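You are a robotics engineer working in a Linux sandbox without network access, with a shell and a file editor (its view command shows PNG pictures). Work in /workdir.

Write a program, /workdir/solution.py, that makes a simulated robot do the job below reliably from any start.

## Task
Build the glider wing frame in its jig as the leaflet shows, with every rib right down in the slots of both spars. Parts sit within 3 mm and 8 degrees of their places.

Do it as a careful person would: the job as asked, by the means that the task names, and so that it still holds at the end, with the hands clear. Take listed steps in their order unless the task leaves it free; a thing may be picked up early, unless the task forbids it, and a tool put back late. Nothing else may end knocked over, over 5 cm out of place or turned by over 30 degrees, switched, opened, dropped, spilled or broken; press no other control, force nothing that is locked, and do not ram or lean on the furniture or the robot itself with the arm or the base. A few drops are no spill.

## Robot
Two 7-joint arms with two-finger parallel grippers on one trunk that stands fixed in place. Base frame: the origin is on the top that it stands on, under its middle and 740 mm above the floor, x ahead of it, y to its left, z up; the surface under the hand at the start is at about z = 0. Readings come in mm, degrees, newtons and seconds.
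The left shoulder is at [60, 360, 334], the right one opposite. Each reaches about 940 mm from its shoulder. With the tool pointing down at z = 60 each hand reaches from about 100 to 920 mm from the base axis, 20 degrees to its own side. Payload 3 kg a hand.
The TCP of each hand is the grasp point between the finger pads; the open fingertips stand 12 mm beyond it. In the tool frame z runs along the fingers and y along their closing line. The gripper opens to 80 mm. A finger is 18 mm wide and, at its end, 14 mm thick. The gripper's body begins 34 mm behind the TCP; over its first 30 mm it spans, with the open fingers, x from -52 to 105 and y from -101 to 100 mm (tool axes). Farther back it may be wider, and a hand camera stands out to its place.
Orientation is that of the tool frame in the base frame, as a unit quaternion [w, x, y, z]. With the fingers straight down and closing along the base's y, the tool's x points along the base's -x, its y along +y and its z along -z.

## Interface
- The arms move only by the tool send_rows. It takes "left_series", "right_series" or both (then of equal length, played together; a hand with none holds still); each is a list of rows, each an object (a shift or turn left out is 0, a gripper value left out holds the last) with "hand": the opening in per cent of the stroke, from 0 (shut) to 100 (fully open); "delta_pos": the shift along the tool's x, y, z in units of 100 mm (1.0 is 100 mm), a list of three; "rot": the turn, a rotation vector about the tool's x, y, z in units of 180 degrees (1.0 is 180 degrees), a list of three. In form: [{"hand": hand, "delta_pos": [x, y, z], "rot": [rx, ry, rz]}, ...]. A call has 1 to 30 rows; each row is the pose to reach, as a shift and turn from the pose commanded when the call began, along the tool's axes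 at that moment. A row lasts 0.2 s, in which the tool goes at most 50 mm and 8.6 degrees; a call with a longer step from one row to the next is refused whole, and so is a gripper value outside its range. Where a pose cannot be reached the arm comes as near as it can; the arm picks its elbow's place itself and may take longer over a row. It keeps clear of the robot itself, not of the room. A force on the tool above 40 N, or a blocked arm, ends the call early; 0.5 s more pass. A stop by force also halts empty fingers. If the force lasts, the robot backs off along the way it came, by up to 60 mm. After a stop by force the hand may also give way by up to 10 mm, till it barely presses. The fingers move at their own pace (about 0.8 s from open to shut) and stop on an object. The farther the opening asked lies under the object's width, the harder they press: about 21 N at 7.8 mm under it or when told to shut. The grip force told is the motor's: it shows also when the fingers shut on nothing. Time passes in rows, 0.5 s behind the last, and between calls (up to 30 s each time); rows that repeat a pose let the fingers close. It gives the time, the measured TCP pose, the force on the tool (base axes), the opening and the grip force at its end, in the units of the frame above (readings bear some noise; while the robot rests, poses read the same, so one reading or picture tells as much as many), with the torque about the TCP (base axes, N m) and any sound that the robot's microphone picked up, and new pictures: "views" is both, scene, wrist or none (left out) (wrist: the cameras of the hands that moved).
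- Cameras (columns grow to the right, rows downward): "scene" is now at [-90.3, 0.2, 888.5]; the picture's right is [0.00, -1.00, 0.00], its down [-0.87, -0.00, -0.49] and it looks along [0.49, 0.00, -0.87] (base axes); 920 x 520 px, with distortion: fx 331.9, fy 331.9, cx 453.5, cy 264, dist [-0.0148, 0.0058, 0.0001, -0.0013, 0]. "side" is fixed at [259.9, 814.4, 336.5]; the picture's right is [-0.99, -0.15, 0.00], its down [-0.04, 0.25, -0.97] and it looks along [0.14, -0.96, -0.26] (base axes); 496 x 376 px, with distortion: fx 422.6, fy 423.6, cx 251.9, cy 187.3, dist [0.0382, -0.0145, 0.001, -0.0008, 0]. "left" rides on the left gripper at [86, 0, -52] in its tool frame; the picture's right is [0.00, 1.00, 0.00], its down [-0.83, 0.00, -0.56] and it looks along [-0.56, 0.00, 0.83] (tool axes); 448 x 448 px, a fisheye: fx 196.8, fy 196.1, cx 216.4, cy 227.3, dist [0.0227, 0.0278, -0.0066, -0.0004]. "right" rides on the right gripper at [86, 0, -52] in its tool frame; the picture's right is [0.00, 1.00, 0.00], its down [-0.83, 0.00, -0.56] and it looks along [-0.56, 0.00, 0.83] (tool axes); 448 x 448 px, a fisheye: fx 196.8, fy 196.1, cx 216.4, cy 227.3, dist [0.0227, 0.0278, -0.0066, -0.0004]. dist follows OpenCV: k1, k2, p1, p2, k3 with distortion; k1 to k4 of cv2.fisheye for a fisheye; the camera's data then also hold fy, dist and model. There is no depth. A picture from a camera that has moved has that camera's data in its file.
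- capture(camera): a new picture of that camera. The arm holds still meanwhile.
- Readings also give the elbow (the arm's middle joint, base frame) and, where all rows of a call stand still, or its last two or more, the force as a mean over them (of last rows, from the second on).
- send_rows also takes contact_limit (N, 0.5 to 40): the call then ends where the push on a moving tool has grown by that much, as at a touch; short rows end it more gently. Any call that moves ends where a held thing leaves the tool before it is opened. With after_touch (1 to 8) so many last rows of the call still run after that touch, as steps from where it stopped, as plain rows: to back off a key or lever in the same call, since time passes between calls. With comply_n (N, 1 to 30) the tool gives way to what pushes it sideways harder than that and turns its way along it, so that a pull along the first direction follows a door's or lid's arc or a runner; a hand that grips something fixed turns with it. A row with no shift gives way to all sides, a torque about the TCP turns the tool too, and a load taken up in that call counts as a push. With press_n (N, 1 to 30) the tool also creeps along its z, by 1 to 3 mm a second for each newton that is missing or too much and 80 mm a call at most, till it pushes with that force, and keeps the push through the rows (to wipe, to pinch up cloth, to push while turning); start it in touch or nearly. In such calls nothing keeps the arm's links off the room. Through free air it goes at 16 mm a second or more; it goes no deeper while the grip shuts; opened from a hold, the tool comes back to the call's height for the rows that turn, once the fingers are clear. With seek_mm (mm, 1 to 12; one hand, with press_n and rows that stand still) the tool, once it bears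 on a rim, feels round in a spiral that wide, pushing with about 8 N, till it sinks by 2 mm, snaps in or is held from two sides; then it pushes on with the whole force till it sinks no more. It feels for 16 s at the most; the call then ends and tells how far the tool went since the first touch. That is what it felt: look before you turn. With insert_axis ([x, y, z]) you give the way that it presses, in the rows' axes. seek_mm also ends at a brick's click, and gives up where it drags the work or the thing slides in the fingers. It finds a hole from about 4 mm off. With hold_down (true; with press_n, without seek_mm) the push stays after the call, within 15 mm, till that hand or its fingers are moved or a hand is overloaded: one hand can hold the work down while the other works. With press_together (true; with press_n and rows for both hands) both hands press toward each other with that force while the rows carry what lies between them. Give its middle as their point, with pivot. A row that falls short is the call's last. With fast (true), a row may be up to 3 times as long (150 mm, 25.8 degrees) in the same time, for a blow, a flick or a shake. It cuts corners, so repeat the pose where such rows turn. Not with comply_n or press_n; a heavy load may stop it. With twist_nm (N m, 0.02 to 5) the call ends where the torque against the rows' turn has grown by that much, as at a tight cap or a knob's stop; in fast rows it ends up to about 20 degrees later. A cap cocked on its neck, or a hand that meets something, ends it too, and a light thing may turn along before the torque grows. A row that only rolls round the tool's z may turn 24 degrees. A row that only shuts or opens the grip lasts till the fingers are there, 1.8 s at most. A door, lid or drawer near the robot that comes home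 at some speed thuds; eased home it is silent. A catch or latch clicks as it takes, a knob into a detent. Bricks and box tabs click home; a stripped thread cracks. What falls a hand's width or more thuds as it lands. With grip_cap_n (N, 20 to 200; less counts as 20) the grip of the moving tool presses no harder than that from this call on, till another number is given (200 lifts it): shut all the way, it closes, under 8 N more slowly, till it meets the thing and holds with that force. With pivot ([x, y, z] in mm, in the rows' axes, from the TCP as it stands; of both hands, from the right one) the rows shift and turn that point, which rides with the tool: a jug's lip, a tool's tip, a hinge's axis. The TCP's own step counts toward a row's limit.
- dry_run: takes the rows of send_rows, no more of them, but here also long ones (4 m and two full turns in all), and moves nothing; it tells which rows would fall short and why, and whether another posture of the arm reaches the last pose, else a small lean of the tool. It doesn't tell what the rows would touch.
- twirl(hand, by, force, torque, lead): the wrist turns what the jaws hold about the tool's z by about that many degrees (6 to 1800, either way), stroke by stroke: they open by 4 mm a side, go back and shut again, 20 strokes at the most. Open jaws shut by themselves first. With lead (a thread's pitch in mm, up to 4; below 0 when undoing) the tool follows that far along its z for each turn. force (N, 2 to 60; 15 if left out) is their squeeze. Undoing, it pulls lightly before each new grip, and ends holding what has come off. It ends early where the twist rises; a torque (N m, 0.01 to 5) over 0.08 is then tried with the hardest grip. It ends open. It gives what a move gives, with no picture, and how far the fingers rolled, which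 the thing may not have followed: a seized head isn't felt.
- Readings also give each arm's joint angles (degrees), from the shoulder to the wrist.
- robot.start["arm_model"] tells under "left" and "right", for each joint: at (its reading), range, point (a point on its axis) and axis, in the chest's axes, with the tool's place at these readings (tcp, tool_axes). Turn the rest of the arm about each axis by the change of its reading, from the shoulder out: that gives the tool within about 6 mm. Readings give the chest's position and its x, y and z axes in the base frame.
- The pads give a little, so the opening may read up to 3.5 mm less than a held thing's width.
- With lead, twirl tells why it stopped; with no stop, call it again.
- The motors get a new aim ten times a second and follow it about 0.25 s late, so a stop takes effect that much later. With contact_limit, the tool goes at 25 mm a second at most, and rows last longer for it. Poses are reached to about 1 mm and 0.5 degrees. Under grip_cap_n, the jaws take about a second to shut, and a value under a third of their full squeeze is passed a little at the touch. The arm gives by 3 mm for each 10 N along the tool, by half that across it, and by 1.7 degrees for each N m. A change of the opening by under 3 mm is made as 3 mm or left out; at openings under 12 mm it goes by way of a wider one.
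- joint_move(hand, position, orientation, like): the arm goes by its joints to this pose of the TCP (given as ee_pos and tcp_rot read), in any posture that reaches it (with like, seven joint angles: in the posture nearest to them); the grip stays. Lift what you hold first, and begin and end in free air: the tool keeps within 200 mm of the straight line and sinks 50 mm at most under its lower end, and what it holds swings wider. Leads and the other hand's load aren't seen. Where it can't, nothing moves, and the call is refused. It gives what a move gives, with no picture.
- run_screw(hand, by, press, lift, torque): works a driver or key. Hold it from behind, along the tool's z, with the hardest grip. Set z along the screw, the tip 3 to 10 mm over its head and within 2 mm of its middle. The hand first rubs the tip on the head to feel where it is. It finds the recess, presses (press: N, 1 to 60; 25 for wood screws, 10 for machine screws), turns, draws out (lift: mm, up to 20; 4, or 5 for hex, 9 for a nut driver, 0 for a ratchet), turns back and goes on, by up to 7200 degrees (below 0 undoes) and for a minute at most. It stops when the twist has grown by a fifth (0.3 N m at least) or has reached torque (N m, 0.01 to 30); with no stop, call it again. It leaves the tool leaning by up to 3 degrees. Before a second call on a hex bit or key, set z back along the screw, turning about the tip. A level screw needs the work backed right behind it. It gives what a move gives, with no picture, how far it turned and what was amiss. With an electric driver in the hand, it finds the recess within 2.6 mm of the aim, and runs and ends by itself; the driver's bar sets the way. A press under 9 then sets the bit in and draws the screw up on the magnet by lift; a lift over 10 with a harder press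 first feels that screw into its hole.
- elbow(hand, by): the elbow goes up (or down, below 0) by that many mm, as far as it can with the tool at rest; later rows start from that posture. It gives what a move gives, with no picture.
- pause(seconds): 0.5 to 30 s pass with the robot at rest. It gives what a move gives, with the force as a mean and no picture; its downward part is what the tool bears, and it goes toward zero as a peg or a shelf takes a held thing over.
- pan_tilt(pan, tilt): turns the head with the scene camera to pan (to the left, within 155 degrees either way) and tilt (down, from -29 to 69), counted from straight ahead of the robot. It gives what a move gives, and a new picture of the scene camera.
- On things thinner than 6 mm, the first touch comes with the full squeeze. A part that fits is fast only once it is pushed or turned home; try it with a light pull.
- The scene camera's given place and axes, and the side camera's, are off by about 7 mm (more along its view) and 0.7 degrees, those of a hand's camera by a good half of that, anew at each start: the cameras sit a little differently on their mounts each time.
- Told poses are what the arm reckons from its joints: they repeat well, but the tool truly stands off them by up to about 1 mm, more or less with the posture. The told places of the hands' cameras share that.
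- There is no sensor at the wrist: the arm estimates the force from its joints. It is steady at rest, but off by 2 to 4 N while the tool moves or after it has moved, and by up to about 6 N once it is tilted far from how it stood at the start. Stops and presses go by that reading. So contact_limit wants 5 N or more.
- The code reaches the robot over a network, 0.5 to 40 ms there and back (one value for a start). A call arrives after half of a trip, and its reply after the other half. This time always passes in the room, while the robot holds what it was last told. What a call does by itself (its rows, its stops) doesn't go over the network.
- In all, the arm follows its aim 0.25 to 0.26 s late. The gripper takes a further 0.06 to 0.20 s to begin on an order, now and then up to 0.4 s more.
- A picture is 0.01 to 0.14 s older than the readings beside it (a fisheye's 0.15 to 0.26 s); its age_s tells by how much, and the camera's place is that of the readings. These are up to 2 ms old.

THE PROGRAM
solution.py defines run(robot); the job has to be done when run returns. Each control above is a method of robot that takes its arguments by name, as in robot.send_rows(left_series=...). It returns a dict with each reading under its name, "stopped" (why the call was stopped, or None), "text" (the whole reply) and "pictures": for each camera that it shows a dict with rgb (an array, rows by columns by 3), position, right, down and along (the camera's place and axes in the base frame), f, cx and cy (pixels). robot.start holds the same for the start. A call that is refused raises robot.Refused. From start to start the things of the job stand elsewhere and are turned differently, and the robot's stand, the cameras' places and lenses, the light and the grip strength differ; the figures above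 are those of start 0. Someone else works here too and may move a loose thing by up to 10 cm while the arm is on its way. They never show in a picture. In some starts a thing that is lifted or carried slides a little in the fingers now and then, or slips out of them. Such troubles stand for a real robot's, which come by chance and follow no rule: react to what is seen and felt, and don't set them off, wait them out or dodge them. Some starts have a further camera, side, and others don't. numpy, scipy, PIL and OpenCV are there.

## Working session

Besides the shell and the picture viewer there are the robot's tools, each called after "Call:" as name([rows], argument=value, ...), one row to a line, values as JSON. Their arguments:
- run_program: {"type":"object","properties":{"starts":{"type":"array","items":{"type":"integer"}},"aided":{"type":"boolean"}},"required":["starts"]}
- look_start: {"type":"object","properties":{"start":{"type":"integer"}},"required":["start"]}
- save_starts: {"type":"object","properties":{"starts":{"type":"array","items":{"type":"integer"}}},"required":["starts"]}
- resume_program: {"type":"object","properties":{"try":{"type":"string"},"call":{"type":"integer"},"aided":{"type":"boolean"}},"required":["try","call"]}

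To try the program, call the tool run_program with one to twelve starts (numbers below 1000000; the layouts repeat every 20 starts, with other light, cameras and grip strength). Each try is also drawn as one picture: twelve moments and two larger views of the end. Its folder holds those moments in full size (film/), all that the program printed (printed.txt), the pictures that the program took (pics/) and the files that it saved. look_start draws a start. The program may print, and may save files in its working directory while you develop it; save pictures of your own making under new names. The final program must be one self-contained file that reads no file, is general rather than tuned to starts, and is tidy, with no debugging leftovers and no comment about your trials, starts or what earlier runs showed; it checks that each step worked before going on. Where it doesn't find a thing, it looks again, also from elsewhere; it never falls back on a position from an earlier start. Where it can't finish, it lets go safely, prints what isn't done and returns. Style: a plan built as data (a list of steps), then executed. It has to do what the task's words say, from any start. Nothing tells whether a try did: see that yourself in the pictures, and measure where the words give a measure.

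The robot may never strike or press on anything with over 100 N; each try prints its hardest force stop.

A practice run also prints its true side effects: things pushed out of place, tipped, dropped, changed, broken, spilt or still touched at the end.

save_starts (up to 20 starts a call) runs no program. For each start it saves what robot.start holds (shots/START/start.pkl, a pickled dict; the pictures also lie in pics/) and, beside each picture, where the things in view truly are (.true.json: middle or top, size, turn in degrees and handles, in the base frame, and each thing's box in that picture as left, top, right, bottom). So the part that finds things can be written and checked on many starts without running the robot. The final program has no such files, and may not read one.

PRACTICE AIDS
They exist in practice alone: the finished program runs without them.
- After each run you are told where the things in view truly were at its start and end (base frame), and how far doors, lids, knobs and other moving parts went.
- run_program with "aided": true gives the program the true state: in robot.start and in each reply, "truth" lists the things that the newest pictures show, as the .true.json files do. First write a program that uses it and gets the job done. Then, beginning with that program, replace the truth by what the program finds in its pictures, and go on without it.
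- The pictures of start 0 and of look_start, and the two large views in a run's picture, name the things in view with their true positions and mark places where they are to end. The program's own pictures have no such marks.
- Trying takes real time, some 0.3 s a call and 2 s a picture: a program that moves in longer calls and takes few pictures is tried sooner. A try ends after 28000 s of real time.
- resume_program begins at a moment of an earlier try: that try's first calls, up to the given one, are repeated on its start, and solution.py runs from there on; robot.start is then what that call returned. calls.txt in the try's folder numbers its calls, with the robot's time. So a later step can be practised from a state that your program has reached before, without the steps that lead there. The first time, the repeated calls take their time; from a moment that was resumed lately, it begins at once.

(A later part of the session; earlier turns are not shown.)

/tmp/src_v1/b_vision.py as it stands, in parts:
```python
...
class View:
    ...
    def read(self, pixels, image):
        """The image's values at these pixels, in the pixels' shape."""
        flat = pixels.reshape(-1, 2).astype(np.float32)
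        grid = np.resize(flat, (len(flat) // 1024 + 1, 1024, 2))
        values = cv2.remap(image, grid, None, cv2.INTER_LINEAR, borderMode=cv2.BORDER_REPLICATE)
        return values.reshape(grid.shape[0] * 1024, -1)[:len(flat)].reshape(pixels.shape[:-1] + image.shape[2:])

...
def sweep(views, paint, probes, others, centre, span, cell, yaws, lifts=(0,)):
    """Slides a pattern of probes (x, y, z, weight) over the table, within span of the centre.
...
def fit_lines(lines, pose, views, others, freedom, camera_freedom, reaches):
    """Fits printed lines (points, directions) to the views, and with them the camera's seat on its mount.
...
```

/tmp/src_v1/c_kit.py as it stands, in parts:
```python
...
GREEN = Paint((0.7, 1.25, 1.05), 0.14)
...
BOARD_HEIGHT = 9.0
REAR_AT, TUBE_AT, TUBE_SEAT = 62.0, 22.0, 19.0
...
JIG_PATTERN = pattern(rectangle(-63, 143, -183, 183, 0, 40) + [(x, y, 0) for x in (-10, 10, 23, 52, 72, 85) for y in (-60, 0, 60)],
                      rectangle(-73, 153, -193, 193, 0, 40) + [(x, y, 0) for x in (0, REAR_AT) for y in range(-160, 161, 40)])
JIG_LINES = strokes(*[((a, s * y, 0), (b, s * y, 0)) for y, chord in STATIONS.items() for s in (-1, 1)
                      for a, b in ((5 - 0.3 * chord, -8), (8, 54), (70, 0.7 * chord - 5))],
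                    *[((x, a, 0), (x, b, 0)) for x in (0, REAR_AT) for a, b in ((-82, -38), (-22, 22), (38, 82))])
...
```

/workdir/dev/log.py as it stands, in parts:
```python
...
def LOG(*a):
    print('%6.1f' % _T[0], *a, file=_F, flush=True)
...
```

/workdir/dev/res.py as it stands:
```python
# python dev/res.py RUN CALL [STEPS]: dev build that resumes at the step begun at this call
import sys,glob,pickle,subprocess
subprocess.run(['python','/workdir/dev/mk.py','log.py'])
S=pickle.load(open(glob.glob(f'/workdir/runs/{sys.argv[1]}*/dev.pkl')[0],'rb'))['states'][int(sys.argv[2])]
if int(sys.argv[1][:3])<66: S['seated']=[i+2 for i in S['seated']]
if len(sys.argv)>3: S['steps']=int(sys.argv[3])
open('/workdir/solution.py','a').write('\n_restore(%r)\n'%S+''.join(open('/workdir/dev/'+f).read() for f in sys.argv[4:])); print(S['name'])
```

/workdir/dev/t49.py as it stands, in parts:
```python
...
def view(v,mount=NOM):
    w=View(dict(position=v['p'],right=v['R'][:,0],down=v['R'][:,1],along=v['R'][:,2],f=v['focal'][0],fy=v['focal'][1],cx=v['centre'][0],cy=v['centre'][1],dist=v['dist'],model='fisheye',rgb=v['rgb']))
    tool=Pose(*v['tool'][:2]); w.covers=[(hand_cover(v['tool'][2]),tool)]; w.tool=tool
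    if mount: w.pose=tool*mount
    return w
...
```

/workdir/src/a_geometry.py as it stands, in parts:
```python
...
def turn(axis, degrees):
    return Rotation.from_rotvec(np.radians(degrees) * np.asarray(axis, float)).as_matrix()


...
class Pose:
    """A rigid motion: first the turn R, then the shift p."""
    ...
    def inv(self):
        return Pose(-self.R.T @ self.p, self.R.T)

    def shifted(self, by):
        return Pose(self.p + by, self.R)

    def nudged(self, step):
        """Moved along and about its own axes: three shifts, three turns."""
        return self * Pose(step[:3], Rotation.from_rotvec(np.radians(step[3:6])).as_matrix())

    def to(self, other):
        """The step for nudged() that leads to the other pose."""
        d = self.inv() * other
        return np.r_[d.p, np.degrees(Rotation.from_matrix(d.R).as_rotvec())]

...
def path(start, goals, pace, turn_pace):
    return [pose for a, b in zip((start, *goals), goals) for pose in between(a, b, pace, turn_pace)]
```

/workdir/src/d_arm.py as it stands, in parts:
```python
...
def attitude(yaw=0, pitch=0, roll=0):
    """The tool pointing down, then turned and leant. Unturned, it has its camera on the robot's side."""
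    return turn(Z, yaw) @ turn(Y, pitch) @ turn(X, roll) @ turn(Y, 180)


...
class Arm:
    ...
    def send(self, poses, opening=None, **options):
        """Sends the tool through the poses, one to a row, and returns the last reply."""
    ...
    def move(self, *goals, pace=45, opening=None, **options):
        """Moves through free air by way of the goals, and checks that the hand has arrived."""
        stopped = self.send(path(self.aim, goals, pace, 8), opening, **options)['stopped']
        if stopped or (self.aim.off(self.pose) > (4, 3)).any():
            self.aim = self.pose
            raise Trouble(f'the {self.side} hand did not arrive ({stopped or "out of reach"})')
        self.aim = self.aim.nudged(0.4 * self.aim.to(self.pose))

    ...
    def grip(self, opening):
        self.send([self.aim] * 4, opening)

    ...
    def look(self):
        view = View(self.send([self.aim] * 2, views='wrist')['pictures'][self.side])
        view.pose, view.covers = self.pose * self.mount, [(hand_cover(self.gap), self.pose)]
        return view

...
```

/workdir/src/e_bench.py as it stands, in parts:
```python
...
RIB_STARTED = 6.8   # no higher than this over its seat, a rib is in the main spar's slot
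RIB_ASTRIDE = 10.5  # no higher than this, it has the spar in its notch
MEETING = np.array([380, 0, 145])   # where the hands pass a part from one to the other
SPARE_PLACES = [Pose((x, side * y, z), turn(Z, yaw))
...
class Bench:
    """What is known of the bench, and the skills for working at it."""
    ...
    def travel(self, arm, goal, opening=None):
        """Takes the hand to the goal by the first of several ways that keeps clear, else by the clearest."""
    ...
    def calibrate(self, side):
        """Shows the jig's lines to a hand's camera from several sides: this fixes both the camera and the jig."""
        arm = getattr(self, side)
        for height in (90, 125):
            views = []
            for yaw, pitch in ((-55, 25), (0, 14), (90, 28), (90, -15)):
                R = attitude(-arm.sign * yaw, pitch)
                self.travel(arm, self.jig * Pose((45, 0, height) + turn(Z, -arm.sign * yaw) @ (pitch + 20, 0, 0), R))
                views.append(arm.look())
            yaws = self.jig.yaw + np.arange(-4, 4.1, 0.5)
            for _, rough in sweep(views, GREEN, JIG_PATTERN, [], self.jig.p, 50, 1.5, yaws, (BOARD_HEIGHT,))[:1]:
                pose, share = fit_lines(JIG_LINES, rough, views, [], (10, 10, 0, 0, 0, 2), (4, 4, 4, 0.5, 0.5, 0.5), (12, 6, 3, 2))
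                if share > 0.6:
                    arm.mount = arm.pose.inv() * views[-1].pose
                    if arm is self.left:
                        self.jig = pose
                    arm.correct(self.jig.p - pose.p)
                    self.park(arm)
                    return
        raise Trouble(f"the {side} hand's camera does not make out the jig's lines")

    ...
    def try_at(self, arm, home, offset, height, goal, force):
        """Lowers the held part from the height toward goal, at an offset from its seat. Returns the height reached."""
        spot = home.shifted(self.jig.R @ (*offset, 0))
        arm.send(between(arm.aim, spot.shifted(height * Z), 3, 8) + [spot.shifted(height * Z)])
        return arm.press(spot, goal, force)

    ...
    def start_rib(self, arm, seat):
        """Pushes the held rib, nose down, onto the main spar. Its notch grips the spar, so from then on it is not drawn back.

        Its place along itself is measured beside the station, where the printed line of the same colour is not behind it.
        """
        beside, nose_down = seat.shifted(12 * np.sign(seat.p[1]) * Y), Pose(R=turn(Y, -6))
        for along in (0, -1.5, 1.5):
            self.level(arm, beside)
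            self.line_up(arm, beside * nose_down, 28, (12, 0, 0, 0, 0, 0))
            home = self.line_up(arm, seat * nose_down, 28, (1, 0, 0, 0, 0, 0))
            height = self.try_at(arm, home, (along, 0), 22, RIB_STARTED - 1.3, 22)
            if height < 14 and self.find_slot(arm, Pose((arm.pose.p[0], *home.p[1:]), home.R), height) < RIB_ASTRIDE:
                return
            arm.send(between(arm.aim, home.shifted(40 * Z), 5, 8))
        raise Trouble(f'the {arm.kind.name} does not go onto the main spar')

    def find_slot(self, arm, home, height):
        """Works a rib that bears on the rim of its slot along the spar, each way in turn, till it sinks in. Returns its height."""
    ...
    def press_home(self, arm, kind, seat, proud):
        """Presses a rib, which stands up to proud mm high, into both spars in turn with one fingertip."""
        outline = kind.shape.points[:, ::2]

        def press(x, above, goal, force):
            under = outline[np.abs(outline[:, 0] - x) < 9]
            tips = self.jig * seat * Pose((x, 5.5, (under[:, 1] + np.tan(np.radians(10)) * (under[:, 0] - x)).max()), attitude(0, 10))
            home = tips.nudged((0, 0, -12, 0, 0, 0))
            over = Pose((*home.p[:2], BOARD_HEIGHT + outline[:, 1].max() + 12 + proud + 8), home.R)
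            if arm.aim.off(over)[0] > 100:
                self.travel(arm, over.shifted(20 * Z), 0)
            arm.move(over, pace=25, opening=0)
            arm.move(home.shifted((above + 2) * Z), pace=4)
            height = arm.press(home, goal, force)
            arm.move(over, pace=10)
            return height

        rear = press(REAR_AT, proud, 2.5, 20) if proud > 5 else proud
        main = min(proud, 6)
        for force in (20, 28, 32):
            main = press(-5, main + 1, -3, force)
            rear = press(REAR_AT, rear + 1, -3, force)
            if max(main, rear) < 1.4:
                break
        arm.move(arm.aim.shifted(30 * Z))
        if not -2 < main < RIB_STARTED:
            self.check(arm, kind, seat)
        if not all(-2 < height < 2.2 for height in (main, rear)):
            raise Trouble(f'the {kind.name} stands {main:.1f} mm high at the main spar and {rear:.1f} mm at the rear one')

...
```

```bash
cd /workdir && for x in "043_start22 556.9" "043_start25 652.2" "051_start8 584.6" "036_start12 538.4"; do set -- $x; echo == $1; grep -B5 -A8 -E "^ *$2 +press" runs/$1/log.txt | grep -vE "STEP" | cut -c1-200; done
```

```text
== 043_start22
 543.4     press 272,-268 -> -0.0 | 9.1/0 6.5/0 4.0/0 0.8/0 0.1/5 -0.0/8 0.2/1 | xy [ 0.62 -0.04]
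 544.5   level [-0.17 -0.   -0.54  0.   -0.01 -0.  ]
 546.9     refine blue rib v [32] [ 257.2 -255.7   36.8][-0.  -6.   0.5] step [ 0.06  0.12 -0.05 -0.13  0.01  0.21] share 0.88
 546.9     refine frame v [32] [ 255.4 -106.2    9.4][-0.   0.   0.5] step [-0.03 -0.3   0.44  0.    0.    0.16] share 0.66
 546.9   home [ 256.7 -256.3   40.2][0.1 8.  0.3] gap 5.8 call 374
 556.9     press 257,-256 -> 12.9 | 19.5/-1 17.4/3 16.3/5 15.4/9 13.7/14 13.5/17 13.2/21 12.9/22 13.2/1 | xy [ 0.27 -0.25]
 562.3    !! moved main spar [256.0, -105.0, 19.0] -90.0 -> [255.0, -106.0, 19.0] -90.0 1
 564.7     press 257,-257 -> 11.8 | 13.0/6 12.9/12 12.8/15 12.3/21 12.1/22 11.8/24 12.1/-0 | xy [-0.4 -0.4]
 571.6     press 257,-257 -> 11.1 | 11.9/7 11.8/12 11.7/15 11.4/21 11.1/22 11.3/1 | xy [ 0.2 -0.2]
 579.4     press 257,-257 -> 9.3 | 11.2/6 11.1/12 10.9/15 10.7/21 9.8/20 9.3/23 9.7/0 | xy [ 0.09 -0.2 ]
 586.3     press 257,-258 -> 9.3 | 9.5/6 9.5/10 9.4/16 9.3/21 9.3/24 9.7/0 | xy [ 0.19 -0.1 ]
 594.3     press 257,-254 -> 8.6 | 9.8/2 9.6/7 9.4/14 8.9/17 8.7/21 8.6/23 9.0/1 | xy [ 0.21 -1.35]
 602.0     press 257,-253 -> 4.2 | 8.9/2 8.9/6 8.7/13 8.6/18 8.5/21 4.2/15 4.9/0 | xy [ 0.32 -1.55]
 614.2    !! moved wing rib [294.0, -75.0, 29.0] -90.0 -> [295.0, -75.0, 26.0] -90.0 0
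== 043_start25
 640.6   level [-1.    0.    1.73  0.    0.22  0.  ]
 642.9     refine blue rib v [35] [254.7  95.   37.3][-0.5 -6.1 -0. ] step [-0.06  0.28  0.03 -0.12 -0.    0.01] share 0.92
 642.9     refine frame v [35] [255.8 -55.6   9.1][ 0.   0.  -0.2] step [ 1.29 -0.8   0.13 -0.   -0.   -0.11] share 0.76
 642.9   home [257.7  94.1  37.7][ 0.1  7.8 -0.1] gap 5.6 call 446
 652.2    !! moved main spar [256.0, -55.0, 19.0] -90.0 -> [255.0, -55.0, 19.0] -90.0 2
 652.2     press 258,94 -> 13.5 | 18.8/1 17.3/5 15.7/8 14.4/13 14.2/17 14.0/21 13.5/23 13.7/2 | xy [-0.28  0.34]
 658.6    !! moved wing rib [295.0, -85.0, 24.0] -90.0 -> [295.0, -85.0, 27.0] -90.0 2
 662.0     press 257,95 -> 9.0 | 13.5/7 13.4/13 12.9/19 12.5/21 12.1/21 10.8/21 9.2/19 9.0/24 9.4/-1 | xy [-0.3  0.7]
 667.9    !! moved main spar [255.0, -55.0, 19.0] -90.0 -> [255.0, -55.0, 23.0] -90.0 0
 667.9    !! moved wing rib [292.0, 34.0, 26.0] -90.0 -> [291.0, 35.0, 29.0] -90.0 2
 667.9    !! moved wing rib [295.0, -25.0, 26.0] -90.0 -> [294.0, -25.0, 30.0] -90.0 1
 667.9     press 257,95 -> 8.5 | 9.0/8 8.9/14 8.7/19 8.5/23 8.1/-3 | xy [-0.1  0.4]
 670.9    !! moved main spar [255.0, -55.0, 23.0] -90.0 -> [255.0, -56.0, 20.0] -90.0 0
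 670.9    !! moved wing rib [291.0, 35.0, 29.0] -90.0 -> [291.0, 34.0, 26.0] -90.0 2
== 051_start8
 570.9     press 270,-267 -> -1.2 | 9.8/-0 6.9/-0 4.1/1 1.1/0 -1.0/3 -1.2/8 -1.0/2 | xy [ 0.38 -0.19]
 571.9   level [ 3.2 -0.  29.4][-0.  14.1 -0. ]
 574.3     refine blue rib v [32] [ 248.5 -255.4   35.7][-0. -6. -0.] step [-0.18  0.06  0.   -0.04 -0.01 -0.01] share 0.79
 574.3     refine frame v [32] [ 255.6 -105.7    9.2][0.  0.  0.2] step [ 0.3  -0.49  0.21  0.    0.    0.14] share 0.76
 574.3   home [ 262.7 -255.8   39.5][0.  8.2 0.2] gap 5.2 call 390
 584.6     press 263,-256 -> 11.4 | 20.6/2 20.4/9 20.1/13 17.1/13 13.7/13 11.5/14 11.4/20 11.4/22 11.8/1 | xy [-0.15 -0.24]
 591.8     press 263,-256 -> 11.4 | 11.6/6 11.5/11 11.4/17 11.4/21 11.4/23 11.7/-0 | xy [-0.1 -0.2]
 592.7    !! moved wing rib [296.0, -136.0, 26.0] -90.0 -> [294.0, -134.0, 28.0] -90.0 2
 599.0     press 262,-253 -> 11.5 | 11.8/3 11.7/10 11.6/15 11.6/19 11.5/23 11.9/-1 | xy [-0.1  -1.24]
 607.1     press 262,-252 -> 11.3 | 11.6/4 11.5/10 11.5/16 11.4/20 11.4/21 11.3/25 11.7/-1 | xy [-0.1  -1.74]
 614.2     press 262,-251 -> 11.4 | 11.7/3 11.5/10 11.5/15 11.4/20 11.4/23 11.7/1 | xy [-0.1  -2.64]
 622.7     press 262,-250 -> 11.2 | 11.6/1 11.4/6 11.3/13 11.3/19 11.3/22 11.2/24 11.9/1 | xy [-0.2  -3.44]
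 631.2     press 262,-248 -> 11.5 | 12.8/0 11.7/5 11.6/12 11.5/17 11.5/22 11.5/22 12.0/0 | xy [-0.3  -4.54]
 632.4    !! moved wing rib [295.0, -76.0, 24.0] -90.0 -> [295.0, -74.0, 26.0] -90.0 0
== 036_start12
 520.2   took blue rib gap 5.8 slip [ 0.19  0.    0.02  0.   -0.36  0.  ] call 358
 529.0     refine blue rib v [35] [255.9  95.2  38.2][-0.  -6.2 -0.1] step [-0.    0.32  0.01 -0.23 -0.09  0.17] share 0.79
 529.0     refine blue rib v [35] [252.8  95.2  40. ][-0.  -2.1 -0.1] step [ 0.07  0.32  0.14 -0.22 -0.16  0.14] share 0.85
 529.0     refine frame v [35] [256.5 -54.9   9.1][ 0.  0. -0.] step [ 1.59  0.16  0.14 -0.   -0.    0.1 ] share 0.81
 529.0   home [254.6  94.6  37.1][ 0.2  4.3 -0.1] gap 5.8 call 361
 538.4     press 255,95 -> 12.7 | 21.6/3 20.8/8 18.0/8 15.5/8 12.9/10 12.7/18 12.7/19 13.8/-1 | xy [0.47 0.61]
 543.6     press 253,95 -> 12.5 | 13.0/1 12.5/9 12.7/14 12.6/19 13.2/-0 | xy [1.17 1.1 ]
 548.0     press 256,95 -> 12.5 | 12.7/5 12.6/11 12.5/19 13.2/-1 | xy [-0.63  1.11]
 552.4     press 255,96 -> 12.6 | 12.8/4 12.7/10 12.6/18 13.0/-1 | xy [0.47 0.51]
 557.8     press 255,93 -> 12.5 | 12.8/3 12.6/10 12.5/18 12.5/21 13.1/1 | xy [0.38 1.41]
 559.8    !! moved wing rib [295.0, -86.0, 24.0] -90.0 -> [294.0, -85.0, 27.0] -90.0 2
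 559.8    !! moved wing rib [291.0, -146.0, 23.0] -90.0 -> [291.0, -145.0, 27.0] -90.0 3
 559.8    !! moved wing rib [296.0, -25.0, 25.0] -90.0 -> [294.0, -25.0, 27.0] -90.0 2
 563.3     press 252,95 -> 12.2 | 13.0/2 12.6/8 12.2/16 12.2/18 12.8/-2 | xy [1.57 1.3 ]
```

```bash
cd /workdir && python - <<'E'
p='src/b_vision.py'; s=open(p).read()
s=s.rstrip('\n')+'''


def hand_eye(tools, sights, jig, mount):
    """Corrects the jig's place and turn, and the camera's seat on the tool, till both agree with several views.

    sights: where the camera saw itself, in the jig's frame, from each of the tool's poses. The arm's readings of these poses are
    less sure of the tool's place than of its turn.
    """
    leeway, arm_error = np.array((10, 10, 1e-3, 1e-3, 1e-3, 2, 4, 4, 4, 0.5, 0.5, 0.5)), np.repeat((0.4, 0.15), 3)

    def misses(steps):
        at, seat = jig.nudged(steps[:6]), mount.nudged(steps[6:])
        return np.concatenate([(tool * seat).to(at * sight) / arm_error for tool, sight in zip(tools, sights)] + [steps / leeway])

    steps = least_squares(misses, np.zeros(12), x_scale=leeway).x
    return jig.nudged(steps[:6]), mount.nudged(steps[6:])


'''
open(p,'w').write(s)
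p='src/e_bench.py'; s=open(p).read()
old=s[s.index("            views = []\n            for yaw, pitch in ((-55"):s.index("                    if arm is self.left:\n                        self.jig = pose")]
new='''            views, tools = [], []
            for yaw, pitch in ((-55, 25), (0, 14), (90, 28), (90, -15)):
                R = attitude(-arm.sign * yaw, pitch)
                self.travel(arm, self.jig * Pose((45, 0, height) + turn(Z, -arm.sign * yaw) @ (pitch + 20, 0, 0), R))
                views.append(arm.look())
                tools.append(arm.pose)
            yaws = self.jig.yaw + np.arange(-4, 4.1, 0.5)
            for _, rough in sweep(views, GREEN, JIG_PATTERN, [], self.jig.p, 50, 1.5, yaws, (BOARD_HEIGHT,))[:1]:
                pose, _ = fit_lines(JIG_LINES, rough, views, [], (10, 10, 2, 0, 0, 2), (4, 4, 4, 0.5, 0.5, 0.5), (12, 6, 3, 2))
                shares = [fit_lines(JIG_LINES, pose, [view], [], np.zeros(6), (9, 9, 9, 2, 2, 2), (4, 2, 2))[1] for view in views]
                if min(shares) > 0.7:
                    pose, arm.mount = hand_eye(tools, [pose.inv() * view.pose for view in views], rough, arm.mount)
'''
s=s.replace(old,new); open(p,'w').write(s)
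E
tail -c 300 src/b_vision.py | cat -A | tail -5; cat dev/mk.py
cat > dev/o_jam.py <<'E'

def _jam(b, kind, seat):
    arm = b.right; arm.aim = arm.pose; arm.kind = kind
    home = Pose((257.5, 96.4, 40.1), Rotation.from_euler('xyz', (0.2, 8, -0.1), degrees=True).as_matrix() @ turn(Y, 180))
    arm.held = home.inv() * b.jig * seat * Pose(R=turn(Y, -6))
    height = 14
    if _WAY == 'x':
        for dx in (-1.5, -1.5, 1.5):
            height = b.try_at(arm, home, (dx, 0), height, 5.5, 22)
            if height < 10.5: break
    if _WAY == 'regrip':
        arm.kind = None; arm.grip(13); arm.look(); arm.grip(0); arm.kind = kind
        height = b.try_at(arm, home, (0, 0), height, 5.5, 22)
    if _WAY == 'same':
        for _ in range(3):
            height = b.try_at(arm, home, (0, 0), height, 5.5, 22)
            if height < 10.5: break
    arm.look()
    LOG([ (t['name'], t['centre'], t['tilt']) for t in b.robot.known if t['centre'][0] < 330])
Bench.slot_in = _jam
E
for w in x regrip same; do echo "_WAY='$w'" > dev/o_w_$w.py; done
python dev/res.py 069_start76 587 1 o_w_x.py o_jam.py
```

```text
$
    steps = least_squares(misses, np.zeros(12), x_scale=leeway).x$
    return jig.nudged(steps[:6]), mount.nudged(steps[6:])$
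$
$
import glob,sys
def src(upto='z'):
    return ''.join(open(f).read() for f in sorted(glob.glob('/workdir/src/?_*.py')) if f.split('/')[-1][0]<=upto)
if __name__=='__main__':
    s=src()
    if len(sys.argv)>1: s+='\n\n'+''.join(open('/workdir/dev/'+f).read() for f in sys.argv[1:])
    open('/workdir/solution.py','w').write(s.rstrip('\n')+'\n'); print(len(s.split('\n')),'lines')
1833 lines
left blue rib into both spars
```

Call:
resume_program(try="069_start76", call=626, aided=true)

```text
start 76: the program ran to its end; ended at 827 s after 16 calls; force stops 0; side effects: wg rib blue1 is still touched; picture: runs/070_start76/film.png
truly, at the start (base frame, mm): main spar middle [521.0, -55.0, 20.0], turned -90.0 degrees; rear spar middle [485.0, -55.0, 17.0], turned -90.0 degrees; wing rib middle [367.0, 290.0, 22.0], turned -90.0 degrees; wing rib middle [375.0, 245.0, 24.0], turned -90.0 degrees; wing rib middle [371.0, 200.0, 23.0], turned -90.0 degrees; wing rib middle [371.0, -310.0, 23.0], turned -90.0 degrees; wing rib middle [367.0, -355.0, 22.0], turned -90.0 degrees; wing rib middle [375.0, -400.0, 24.0], turned -90.0 degrees; carbon tube middle [449.0, -55.0, 14.0], turned -90.0 degrees; servo saddle middle [446.0, -261.0, 20.0], turned 1.0 degrees; leaflet middle [647.0, -55.0, 133.0], turned -90.0 degrees; balsa carton middle [500.0, 420.0, 30.0], turned 0.0 degrees; film carton middle [500.0, -530.0, 30.0], turned -180.0 degrees
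truly, at the end (base frame, mm): main spar middle [255.0, -55.0, 20.0], turned -90.0 degrees; rear spar middle [317.0, -55.0, 16.0], turned -90.0 degrees; wing rib middle [287.0, -205.0, 25.0], turned -90.0 degrees; wing rib middle [294.0, -85.0, 26.0], turned -90.0 degrees; wing rib middle [291.0, -145.0, 26.0], turned -90.0 degrees; wing rib middle [291.0, 35.0, 24.0], turned -90.0 degrees; wing rib middle [285.0, 94.0, 36.0], turned -90.0 degrees; wing rib middle [295.0, -25.0, 26.0], turned -90.0 degrees; carbon tube middle [449.0, -55.0, 14.0], turned -90.0 degrees; servo saddle middle [446.0, -261.0, 20.0], turned 1.0 degrees; balsa carton middle [500.0, 420.0, 30.0], turned 0.0 degrees; leaflet middle [647.0, -55.0, 133.0], turned -90.0 degrees; clip-in motor middle [524.0, 666.0, 35.0], turned -90.0 degrees
The wing frame is built.
```

```bash
cd /workdir && cut -c1-400 runs/070_start76/log.txt; python dev/res.py 069_start76 587 1 o_w_regrip.py o_jam.py
```

```text
   0.0 STEP left blue rib into both spars call 0 cpu 1
 817.8     press 256,96 -> 12.1 | 13.8/6 13.6/13 13.4/19 13.3/20 12.1/22 12.3/0 | xy [0.61 0.53]
 825.6     press 256,96 -> 10.0 | 12.2/6 12.0/13 11.9/20 11.7/21 10.5/21 10.0/23 10.3/0 | xy [0.41 0.33]
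 826.5 [('main spar', [255.0, -55.0, 20.0], 1), ('rear spar', [317.0, -55.0, 16.0], 0), ('wing rib', [286.0, -205.0, 25.0], 3), ('wing rib', [294.0, -85.0, 28.0], 3), ('wing rib', [290.0, -145.0, 26.0], 3), ('wing rib', [291.0, 35.0, 25.0], 1), ('wing rib', [285.0, 94.0, 37.0], 6), ('wing rib', [295.0, -25.0, 27.0], 2)]
 826.5 END cpu 1
1833 lines
left blue rib into both spars
```

Call:
resume_program(try="069_start76", call=626, aided=true)

```text
start 76: the program ran to its end; ended at 823 s after 11 calls; force stops 0; side effects: wg rib blue1 is still touched; picture: runs/071_start76/film.png
truly, at the start (base frame, mm): main spar middle [521.0, -55.0, 20.0], turned -90.0 degrees; rear spar middle [485.0, -55.0, 17.0], turned -90.0 degrees; wing rib middle [367.0, 290.0, 22.0], turned -90.0 degrees; wing rib middle [375.0, 245.0, 24.0], turned -90.0 degrees; wing rib middle [371.0, 200.0, 23.0], turned -90.0 degrees; wing rib middle [371.0, -310.0, 23.0], turned -90.0 degrees; wing rib middle [367.0, -355.0, 22.0], turned -90.0 degrees; wing rib middle [375.0, -400.0, 24.0], turned -90.0 degrees; carbon tube middle [449.0, -55.0, 14.0], turned -90.0 degrees; servo saddle middle [446.0, -261.0, 20.0], turned 1.0 degrees; leaflet middle [647.0, -55.0, 133.0], turned -90.0 degrees; balsa carton middle [500.0, 420.0, 30.0], turned 0.0 degrees; film carton middle [500.0, -530.0, 30.0], turned -180.0 degrees
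truly, at the end (base frame, mm): main spar middle [255.0, -55.0, 19.0], turned -90.0 degrees; rear spar middle [317.0, -55.0, 16.0], turned -90.0 degrees; wing rib middle [287.0, -205.0, 23.0], turned -90.0 degrees; wing rib middle [295.0, -85.0, 25.0], turned -90.0 degrees; wing rib middle [291.0, -145.0, 24.0], turned -90.0 degrees; wing rib middle [291.0, 35.0, 24.0], turned -90.0 degrees; wing rib middle [288.0, 94.0, 30.0], turned -90.0 degrees; wing rib middle [295.0, -25.0, 25.0], turned -90.0 degrees; carbon tube middle [449.0, -55.0, 14.0], turned -90.0 degrees; servo saddle middle [446.0, -261.0, 20.0], turned 1.0 degrees; balsa carton middle [500.0, 420.0, 30.0], turned 0.0 degrees; leaflet middle [647.0, -55.0, 133.0], turned -90.0 degrees; clip-in motor middle [524.0, 666.0, 35.0], turned -90.0 degrees
The wing frame is built.
```

```bash
cd /workdir && cut -c1-400 runs/071_start76/log.txt; python dev/res.py 069_start76 587 1 o_w_same.py o_jam.py
```

```text
   0.0 STEP left blue rib into both spars call 0 cpu 1
 812.5    !! moved wing rib [294.0, -85.0, 28.0] -90.0 -> [295.0, -85.0, 25.0] -90.0 0
 822.2     press 258,96 -> 11.7 | 14.4/6 14.1/10 12.6/14 12.1/20 11.7/22 12.0/-2 | xy [0.51 1.44]
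 823.1 [('main spar', [255.0, -55.0, 20.0], 1), ('rear spar', [317.0, -55.0, 16.0], 0), ('wing rib', [286.0, -205.0, 25.0], 3), ('wing rib', [295.0, -85.0, 25.0], 0), ('wing rib', [290.0, -145.0, 26.0], 3), ('wing rib', [291.0, 35.0, 25.0], 1), ('wing rib', [288.0, 94.0, 30.0], 3), ('wing rib', [295.0, -25.0, 27.0], 2)]
 823.1 END cpu 1
1833 lines
left blue rib into both spars
```

Call:
resume_program(try="069_start76", call=626, aided=true)

```text
start 76: the program ran to its end; ended at 827 s after 17 calls; force stops 0; side effects: wg rib blue1 is still touched; picture: runs/072_start76/film.png
truly, at the start (base frame, mm): main spar middle [521.0, -55.0, 20.0], turned -90.0 degrees; rear spar middle [485.0, -55.0, 17.0], turned -90.0 degrees; wing rib middle [367.0, 290.0, 22.0], turned -90.0 degrees; wing rib middle [375.0, 245.0, 24.0], turned -90.0 degrees; wing rib middle [371.0, 200.0, 23.0], turned -90.0 degrees; wing rib middle [371.0, -310.0, 23.0], turned -90.0 degrees; wing rib middle [367.0, -355.0, 22.0], turned -90.0 degrees; wing rib middle [375.0, -400.0, 24.0], turned -90.0 degrees; carbon tube middle [449.0, -55.0, 14.0], turned -90.0 degrees; servo saddle middle [446.0, -261.0, 20.0], turned 1.0 degrees; leaflet middle [647.0, -55.0, 133.0], turned -90.0 degrees; balsa carton middle [500.0, 420.0, 30.0], turned 0.0 degrees; film carton middle [500.0, -530.0, 30.0], turned -180.0 degrees
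truly, at the end (base frame, mm): main spar middle [255.0, -55.0, 19.0], turned -90.0 degrees; rear spar middle [317.0, -55.0, 16.0], turned -90.0 degrees; wing rib middle [286.0, -205.0, 24.0], turned -90.0 degrees; wing rib middle [294.0, -85.0, 26.0], turned -90.0 degrees; wing rib middle [291.0, -145.0, 25.0], turned -90.0 degrees; wing rib middle [291.0, 35.0, 24.0], turned -90.0 degrees; wing rib middle [287.0, 94.0, 35.0], turned -90.0 degrees; wing rib middle [295.0, -25.0, 25.0], turned -90.0 degrees; carbon tube middle [449.0, -55.0, 14.0], turned -90.0 degrees; servo saddle middle [446.0, -261.0, 20.0], turned 1.0 degrees; balsa carton middle [500.0, 420.0, 30.0], turned 0.0 degrees; leaflet middle [647.0, -55.0, 133.0], turned -90.0 degrees; clip-in motor middle [524.0, 666.0, 35.0], turned -90.0 degrees
The wing frame is built.
```

```bash
cd /workdir && cut -c1-400 runs/072_start76/log.txt
```

```text
   0.0 STEP left blue rib into both spars call 0 cpu 1
 817.8     press 258,96 -> 13.0 | 13.7/7 13.6/13 13.4/19 13.3/22 13.0/24 13.2/-0 | xy [0.01 0.64]
 826.5     press 258,96 -> 9.5 | 13.0/7 12.9/14 12.8/18 12.0/21 11.5/22 9.8/20 9.5/24 9.8/-1 | xy [0.21 0.44]
 827.4 [('main spar', [255.0, -55.0, 20.0], 1), ('rear spar', [317.0, -55.0, 16.0], 0), ('wing rib', [286.0, -205.0, 25.0], 3), ('wing rib', [294.0, -85.0, 28.0], 3), ('wing rib', [290.0, -145.0, 26.0], 3), ('wing rib', [291.0, 35.0, 25.0], 1), ('wing rib', [287.0, 94.0, 34.0], 5), ('wing rib', [295.0, -25.0, 27.0], 2)]
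 827.4 END cpu 1
```

```bash
cd /workdir/dev && cat > t54.py <<'E'
import glob,re,numpy as np
H=[]
for f in sorted(glob.glob('/workdir/runs/0[456]*_start*/log.txt')):
    L=open(f).read().split('\n'); step=''; last=''
    for i,l in enumerate(L):
        if 'STEP' in l: step=l
        if ' press ' in l and ' rib into' in step and last=='home':
            pts=[tuple(map(float,x.split('/'))) for x in l.split('|')[1].split()][:-1]
            first=lambda F:next((h for h,p in pts if p>=F),pts[-1][0])
            H.append((f.split('/')[-2],first(8),first(10),first(12),l.strip()[:150]))
        if ' home ' in l: last='home'
        elif ' press ' in l: last='press'
for k in (1,2,3): print(np.histogram([x[k] for x in H],[-5,12,14,15,16,17,18,19,20,25])[0])
for x in H:
    if x[1]>16.5: print(*x)
E
python t54.py; grep -A45 -E "^ *584.6 +press" ../runs/051_start8/log.txt | grep -v moved | cut -c1-190 | head -30
```

```text
[72 41 30 21 24  4  3  0  1]
[107  36  31  13   5   1   2   0   1]
[140  36  11   6   1   1   0   0   1]
041_start19 18.4 18.2 12.3 426.2     press 255,35 -> 4.5 | 19.3/-0 18.4/8 18.2/10 15.2/11 12.3/12 9.6/12 9.4/21 4.5/11 4.8/0 | xy [-0.53 -0.3 ]
043_start23 18.5 18.0 9.6 357.9     press 255,-146 -> 4.1 | 19.0/1 18.5/8 18.0/11 15.0/10 11.9/10 9.6/14 9.4/18 4.1/11 4.5/-1 | xy [-0.28 -0.04]
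043_start27 16.9 15.4 15.4 359.2     press 255,-145 -> 9.5 | 19.1/0 17.8/5 16.9/9 15.4/12 12.5/14 10.5/16 9.5/18 9.5/23 9.5/0 | xy [ 0.13 -0.32]
051_start29 18.4 17.0 17.0 392.9     press 256,-145 -> 5.7 | 20.1/-1 18.4/4 18.4/8 17.0/12 14.5/13 10.9/13 7.9/13 5.7/13 6.2/-1 | xy [ 0.08 -0.23]
051_start31 16.6 16.6 11.0 725.4     press 257,95 -> 6.0 | 19.0/0 17.6/5 16.6/10 14.1/11 11.0/12 9.6/16 6.0/12 6.0/2 | xy [-0.64 -0.11]
051_start35 16.8 15.2 15.2 457.2     press 257,-145 -> 5.8 | 19.2/-0 17.9/5 16.8/9 15.2/12 13.5/14 10.9/14 7.8/14 5.8/14 6.3/-2 | xy [ 0.13 -0.02]
051_start36 16.8 14.7 13.5 394.5     press 256,-145 -> 5.8 | 19.7/0 18.0/3 16.8/8 14.7/11 13.5/12 10.2/12 7.3/14 5.8/13 6.6/-2 | xy [0.07 0.02]
051_start8 20.4 20.1 20.1 584.6     press 263,-256 -> 11.4 | 20.6/2 20.4/9 20.1/13 17.1/13 13.7/13 11.5/14 11.4/20 11.4/22 11.8/1 | xy [-0.15 -0.24]
052_start8 17.4 15.1 15.1 588.2     press 258,-256 -> 4.7 | 19.6/2 18.4/6 17.4/9 15.1/13 13.5/15 10.1/15 7.7/16 6.3/16 4.7/15 5.0/2 | xy [ 0.08 -0.03]
053_start34 17.3 15.7 14.3 586.1     press 256,-254 -> 5.0 | 19.2/0 18.2/3 17.3/8 15.7/10 14.3/13 12.0/14 9.3/15 6.8/15 5.0/14 5.2/1 | xy [-0.02 -0.13]
053_start37 17.2 9.3 9.3 760.5     press 258,95 -> 4.5 | 18.8/1 18.3/5 17.2/9 14.4/8 11.0/8 9.3/13 4.5/9 4.8/0 | xy [-0.45 -0.32]
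053_start40 16.8 14.9 13.8 381.6     press 256,-145 -> 3.7 | 19.7/0 18.1/3 16.8/8 14.9/11 13.8/14 11.0/13 8.0/12 3.7/10 4.1/1 | xy [0.03 0.54]
069_start67 16.8 13.0 13.0 513.4     press 255,35 -> 4.7 | 19.7/-0 17.3/3 16.8/8 14.2/9 13.0/15 12.0/19 11.1/21 7.5/14 4.7/12 5.1/0 | xy [-0.34 -0.03]
069_start67 17.5 15.6 12.8 717.3     press 256,95 -> 9.1 | 19.6/-1 17.6/6 17.5/9 15.6/11 12.8/12 10.0/12 9.4/18 9.1/22 9.4/0 | xy [-0.17  0.57]
069_start76 16.9 15.6 15.6 811.0     press 257,96 -> 14.0 | 19.7/0 18.0/4 16.9/9 15.6/12 14.8/16 14.3/21 14.0/23 14.8/1 | xy [0.32 0.65]
 584.6     press 263,-256 -> 11.4 | 20.6/2 20.4/9 20.1/13 17.1/13 13.7/13 11.5/14 11.4/20 11.4/22 11.8/1 | xy [-0.15 -0.24]
 591.8     press 263,-256 -> 11.4 | 11.6/6 11.5/11 11.4/17 11.4/21 11.4/23 11.7/-0 | xy [-0.1 -0.2]
 599.0     press 262,-253 -> 11.5 | 11.8/3 11.7/10 11.6/15 11.6/19 11.5/23 11.9/-1 | xy [-0.1  -1.24]
 607.1     press 262,-252 -> 11.3 | 11.6/4 11.5/10 11.5/16 11.4/20 11.4/21 11.3/25 11.7/-1 | xy [-0.1  -1.74]
 614.2     press 262,-251 -> 11.4 | 11.7/3 11.5/10 11.5/15 11.4/20 11.4/23 11.7/1 | xy [-0.1  -2.64]
 622.7     press 262,-250 -> 11.2 | 11.6/1 11.4/6 11.3/13 11.3/19 11.3/22 11.2/24 11.9/1 | xy [-0.2  -3.44]
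 631.2     press 262,-248 -> 11.5 | 12.8/0 11.7/5 11.6/12 11.5/17 11.5/22 11.5/22 12.0/0 | xy [-0.3  -4.54]
 640.7     press 262,-247 -> 11.4 | 13.6/0 11.7/2 11.5/8 11.5/14 11.4/20 11.4/21 11.4/25 12.0/-1 | xy [-0.3  -5.24]
 650.5     press 262,-246 -> 11.7 | 14.2/-0 12.0/2 11.9/7 11.8/14 11.8/20 11.7/21 11.7/22 11.9/-0 | xy [-0.3  -6.34]
 660.3     press 262,-245 -> 11.7 | 15.6/0 12.6/1 12.0/5 11.9/10 11.8/16 11.7/20 11.7/24 12.0/0 | xy [-0.2  -7.54]
 670.2     press 262,-244 -> 11.6 | 16.8/0 14.7/2 12.0/2 11.8/10 11.7/13 11.7/19 11.6/22 12.0/2 | xy [-0.1  -8.44]
 676.6     press 263,-258 -> 11.2 | 11.4/7 11.3/13 11.3/16 11.2/22 11.5/-2 | xy [0.3  1.66]
 683.8     press 263,-259 -> 11.2 | 11.4/7 11.3/11 11.2/17 11.2/20 11.2/22 11.5/-6 | xy [0.4  2.56]
 691.1     press 263,-261 -> 11.3 | 11.6/8 11.4/13 11.4/17 11.4/20 11.3/22 11.6/-5 | xy [0.2  3.46]
 698.5     press 263,-262 -> 11.2 | 11.6/5 11.6/11 11.4/17 11.2/20 11.2/22 11.6/-6 | xy [0.4  4.26]
 704.3    ## call 514 stopped in row 2 (left hand): the force on the tool passed its limit at 43 N (the readings are from after the stop); the commanded pose is now the measured one []
 705.0     press 263,-263 -> 11.2 | 11.4/6 11.4/11 11.3/17 11.2/20 11.6/-6 11.6/-6 | xy [0.4  5.96]
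 709.2    ## call 519 stopped in row 2 (left hand): the force on the tool passed its limit at 41 N (the readings are from after the stop); the commanded pose is now the measured one []
 709.9     press 263,-264 -> 11.6 | 11.9/5 11.8/11 11.6/-8 11.6/-7 | xy [0.6  6.66]
```

```bash
cd /workdir && python - <<'E'
p='src/e_bench.py'; s=open(p).read()
s=s.replace("""RIB_ASTRIDE = 10.5  # no higher than this, it has the spar in its notch
""","""RIB_ASTRIDE = 11.2  # no higher than this, it has the spar right in its notch
RIB_CAUGHT = 18.0   # no higher than this, its notch has begun to take the spar
""")
s=s.replace("""            height = self.try_at(arm, home, (along, 0), 22, RIB_STARTED - 1.3, 22)
            if height < 14 and self.find_slot(""","""            before, height = np.inf, self.try_at(arm, home, (along, 0), 22, RIB_STARTED - 1.3, 22)
            while RIB_ASTRIDE < height < min(RIB_CAUGHT, before - 0.2):
                before, height = height, self.try_at(arm, home, (along, 0), height, RIB_STARTED - 1.3, 30)
            if height < RIB_CAUGHT and self.find_slot(""")
s=s.replace('''        """Presses a rib, which stands up to proud mm high, into both spars in turn with one fingertip."""
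''','''        """Presses a rib, which stands up to proud mm high, into both spars in turn with one fingertip.

        A tail that stays high rests beside its slot, and is swayed to either side under the fingertip till it drops in.
        """
''')
s=s.replace("        def press(x, above, goal, force):","        def press(x, above, goal, force, sway=0):")
s=s.replace("""            height = arm.press(home, goal, force)
            arm.move(over, pace=10)
""","""            height = arm.press(home, goal, force)
            if sway and height > 3:
                arm.send(path(arm.aim, [home.shifted(self.jig.R @ (0, y, height - 3)) for y in (0, sway, -sway, 0)], 1.5, 8))
                height = arm.press(home, goal, force)
            arm.move(over, pace=10)
""")
s=s.replace("""        for force in (20, 28, 32):
            main = press(-5, main + 1, -3, force)
            rear = press(REAR_AT, rear + 1, -3, force)
""","""        for force, sway in ((20, 0), (28, 4), (32, 7)):
            main = press(-5, main + 1, -3, force)
            rear = press(REAR_AT, rear + 1, -3, force, sway)
""")
open(p,'w').write(s)
E
python dev/res.py 069_start76 754 1
```

```text
1842 lines
every rib right down
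```

Call:
resume_program(try="069_start76", call=754, aided=true)

```text
start 76: the program ran to its end; ended at 2752 s after 1320 calls; force stops 3, the hardest at 42 N; side effects: none; picture: runs/073_start76/film.png
truly, at the start (base frame, mm): main spar middle [521.0, -55.0, 20.0], turned -90.0 degrees; rear spar middle [485.0, -55.0, 17.0], turned -90.0 degrees; wing rib middle [367.0, 290.0, 22.0], turned -90.0 degrees; wing rib middle [375.0, 245.0, 24.0], turned -90.0 degrees; wing rib middle [371.0, 200.0, 23.0], turned -90.0 degrees; wing rib middle [371.0, -310.0, 23.0], turned -90.0 degrees; wing rib middle [367.0, -355.0, 22.0], turned -90.0 degrees; wing rib middle [375.0, -400.0, 24.0], turned -90.0 degrees; carbon tube middle [449.0, -55.0, 14.0], turned -90.0 degrees; servo saddle middle [446.0, -261.0, 20.0], turned 1.0 degrees; leaflet middle [647.0, -55.0, 133.0], turned -90.0 degrees; balsa carton middle [500.0, 420.0, 30.0], turned 0.0 degrees; film carton middle [500.0, -530.0, 30.0], turned -180.0 degrees
truly, at the end (base frame, mm): main spar middle [255.0, -55.0, 20.0], turned -90.0 degrees; rear spar middle [317.0, -55.0, 16.0], turned -90.0 degrees; wing rib middle [287.0, -205.0, 24.0], turned -90.0 degrees; wing rib middle [295.0, -85.0, 26.0], turned -90.0 degrees; wing rib middle [290.0, -148.0, 29.0], turned -95.0 degrees; wing rib middle [291.0, 35.0, 25.0], turned -90.0 degrees; wing rib middle [287.0, 95.0, 24.0], turned -90.0 degrees; wing rib middle [295.0, -25.0, 26.0], turned -90.0 degrees; carbon tube middle [449.0, -55.0, 14.0], turned -90.0 degrees; servo saddle middle [446.0, -261.0, 20.0], turned 1.0 degrees; film carton middle [500.0, -530.0, 30.0], turned -180.0 degrees; leaflet middle [647.0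, -55.0, 133.0], turned -90.0 degrees
every rib right down: the white rib stands 1.7 mm high at the main spar and 5.5 mm at the rear one
every rib right down: the white rib stands 1.7 mm high at the main spar and 5.5 mm at the rear one
every rib right down: the white rib stands 1.8 mm high at the main spar and 5.3 mm at the rear one
every rib right down: the white rib stands 1.8 mm high at the main spar and 5.6 mm at the rear one
every rib right down: the white rib stands 2.0 mm high at the main spar and 5.6 mm at the rear one
every rib right down: the white rib stands 1.8 mm high at the main spar and 5.6 mm at the rear one
every rib right down: the white rib stands 1.9 mm high at the main spar and 5.4 mm at the rear one
every rib right down: the white rib stands 2.0 mm high at the main spar and 5.5 mm at the rear one
every rib right down: the white rib stands 2.0 mm high at the main spar and 5.5 mm at the rear one
every rib right down: the white rib stands 2.0 mm high at the main spar and 5.5 mm at the rear one
every rib right down: the white rib stands 2.0 mm high at the main spar and 5.5 mm at the rear one
every rib right down: the white rib stands 1.9 mm high at the main spar and 5.4 mm at the rear one
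Not done: every rib right down; carbon tube into the notches; servo saddle astride the rear spar
```

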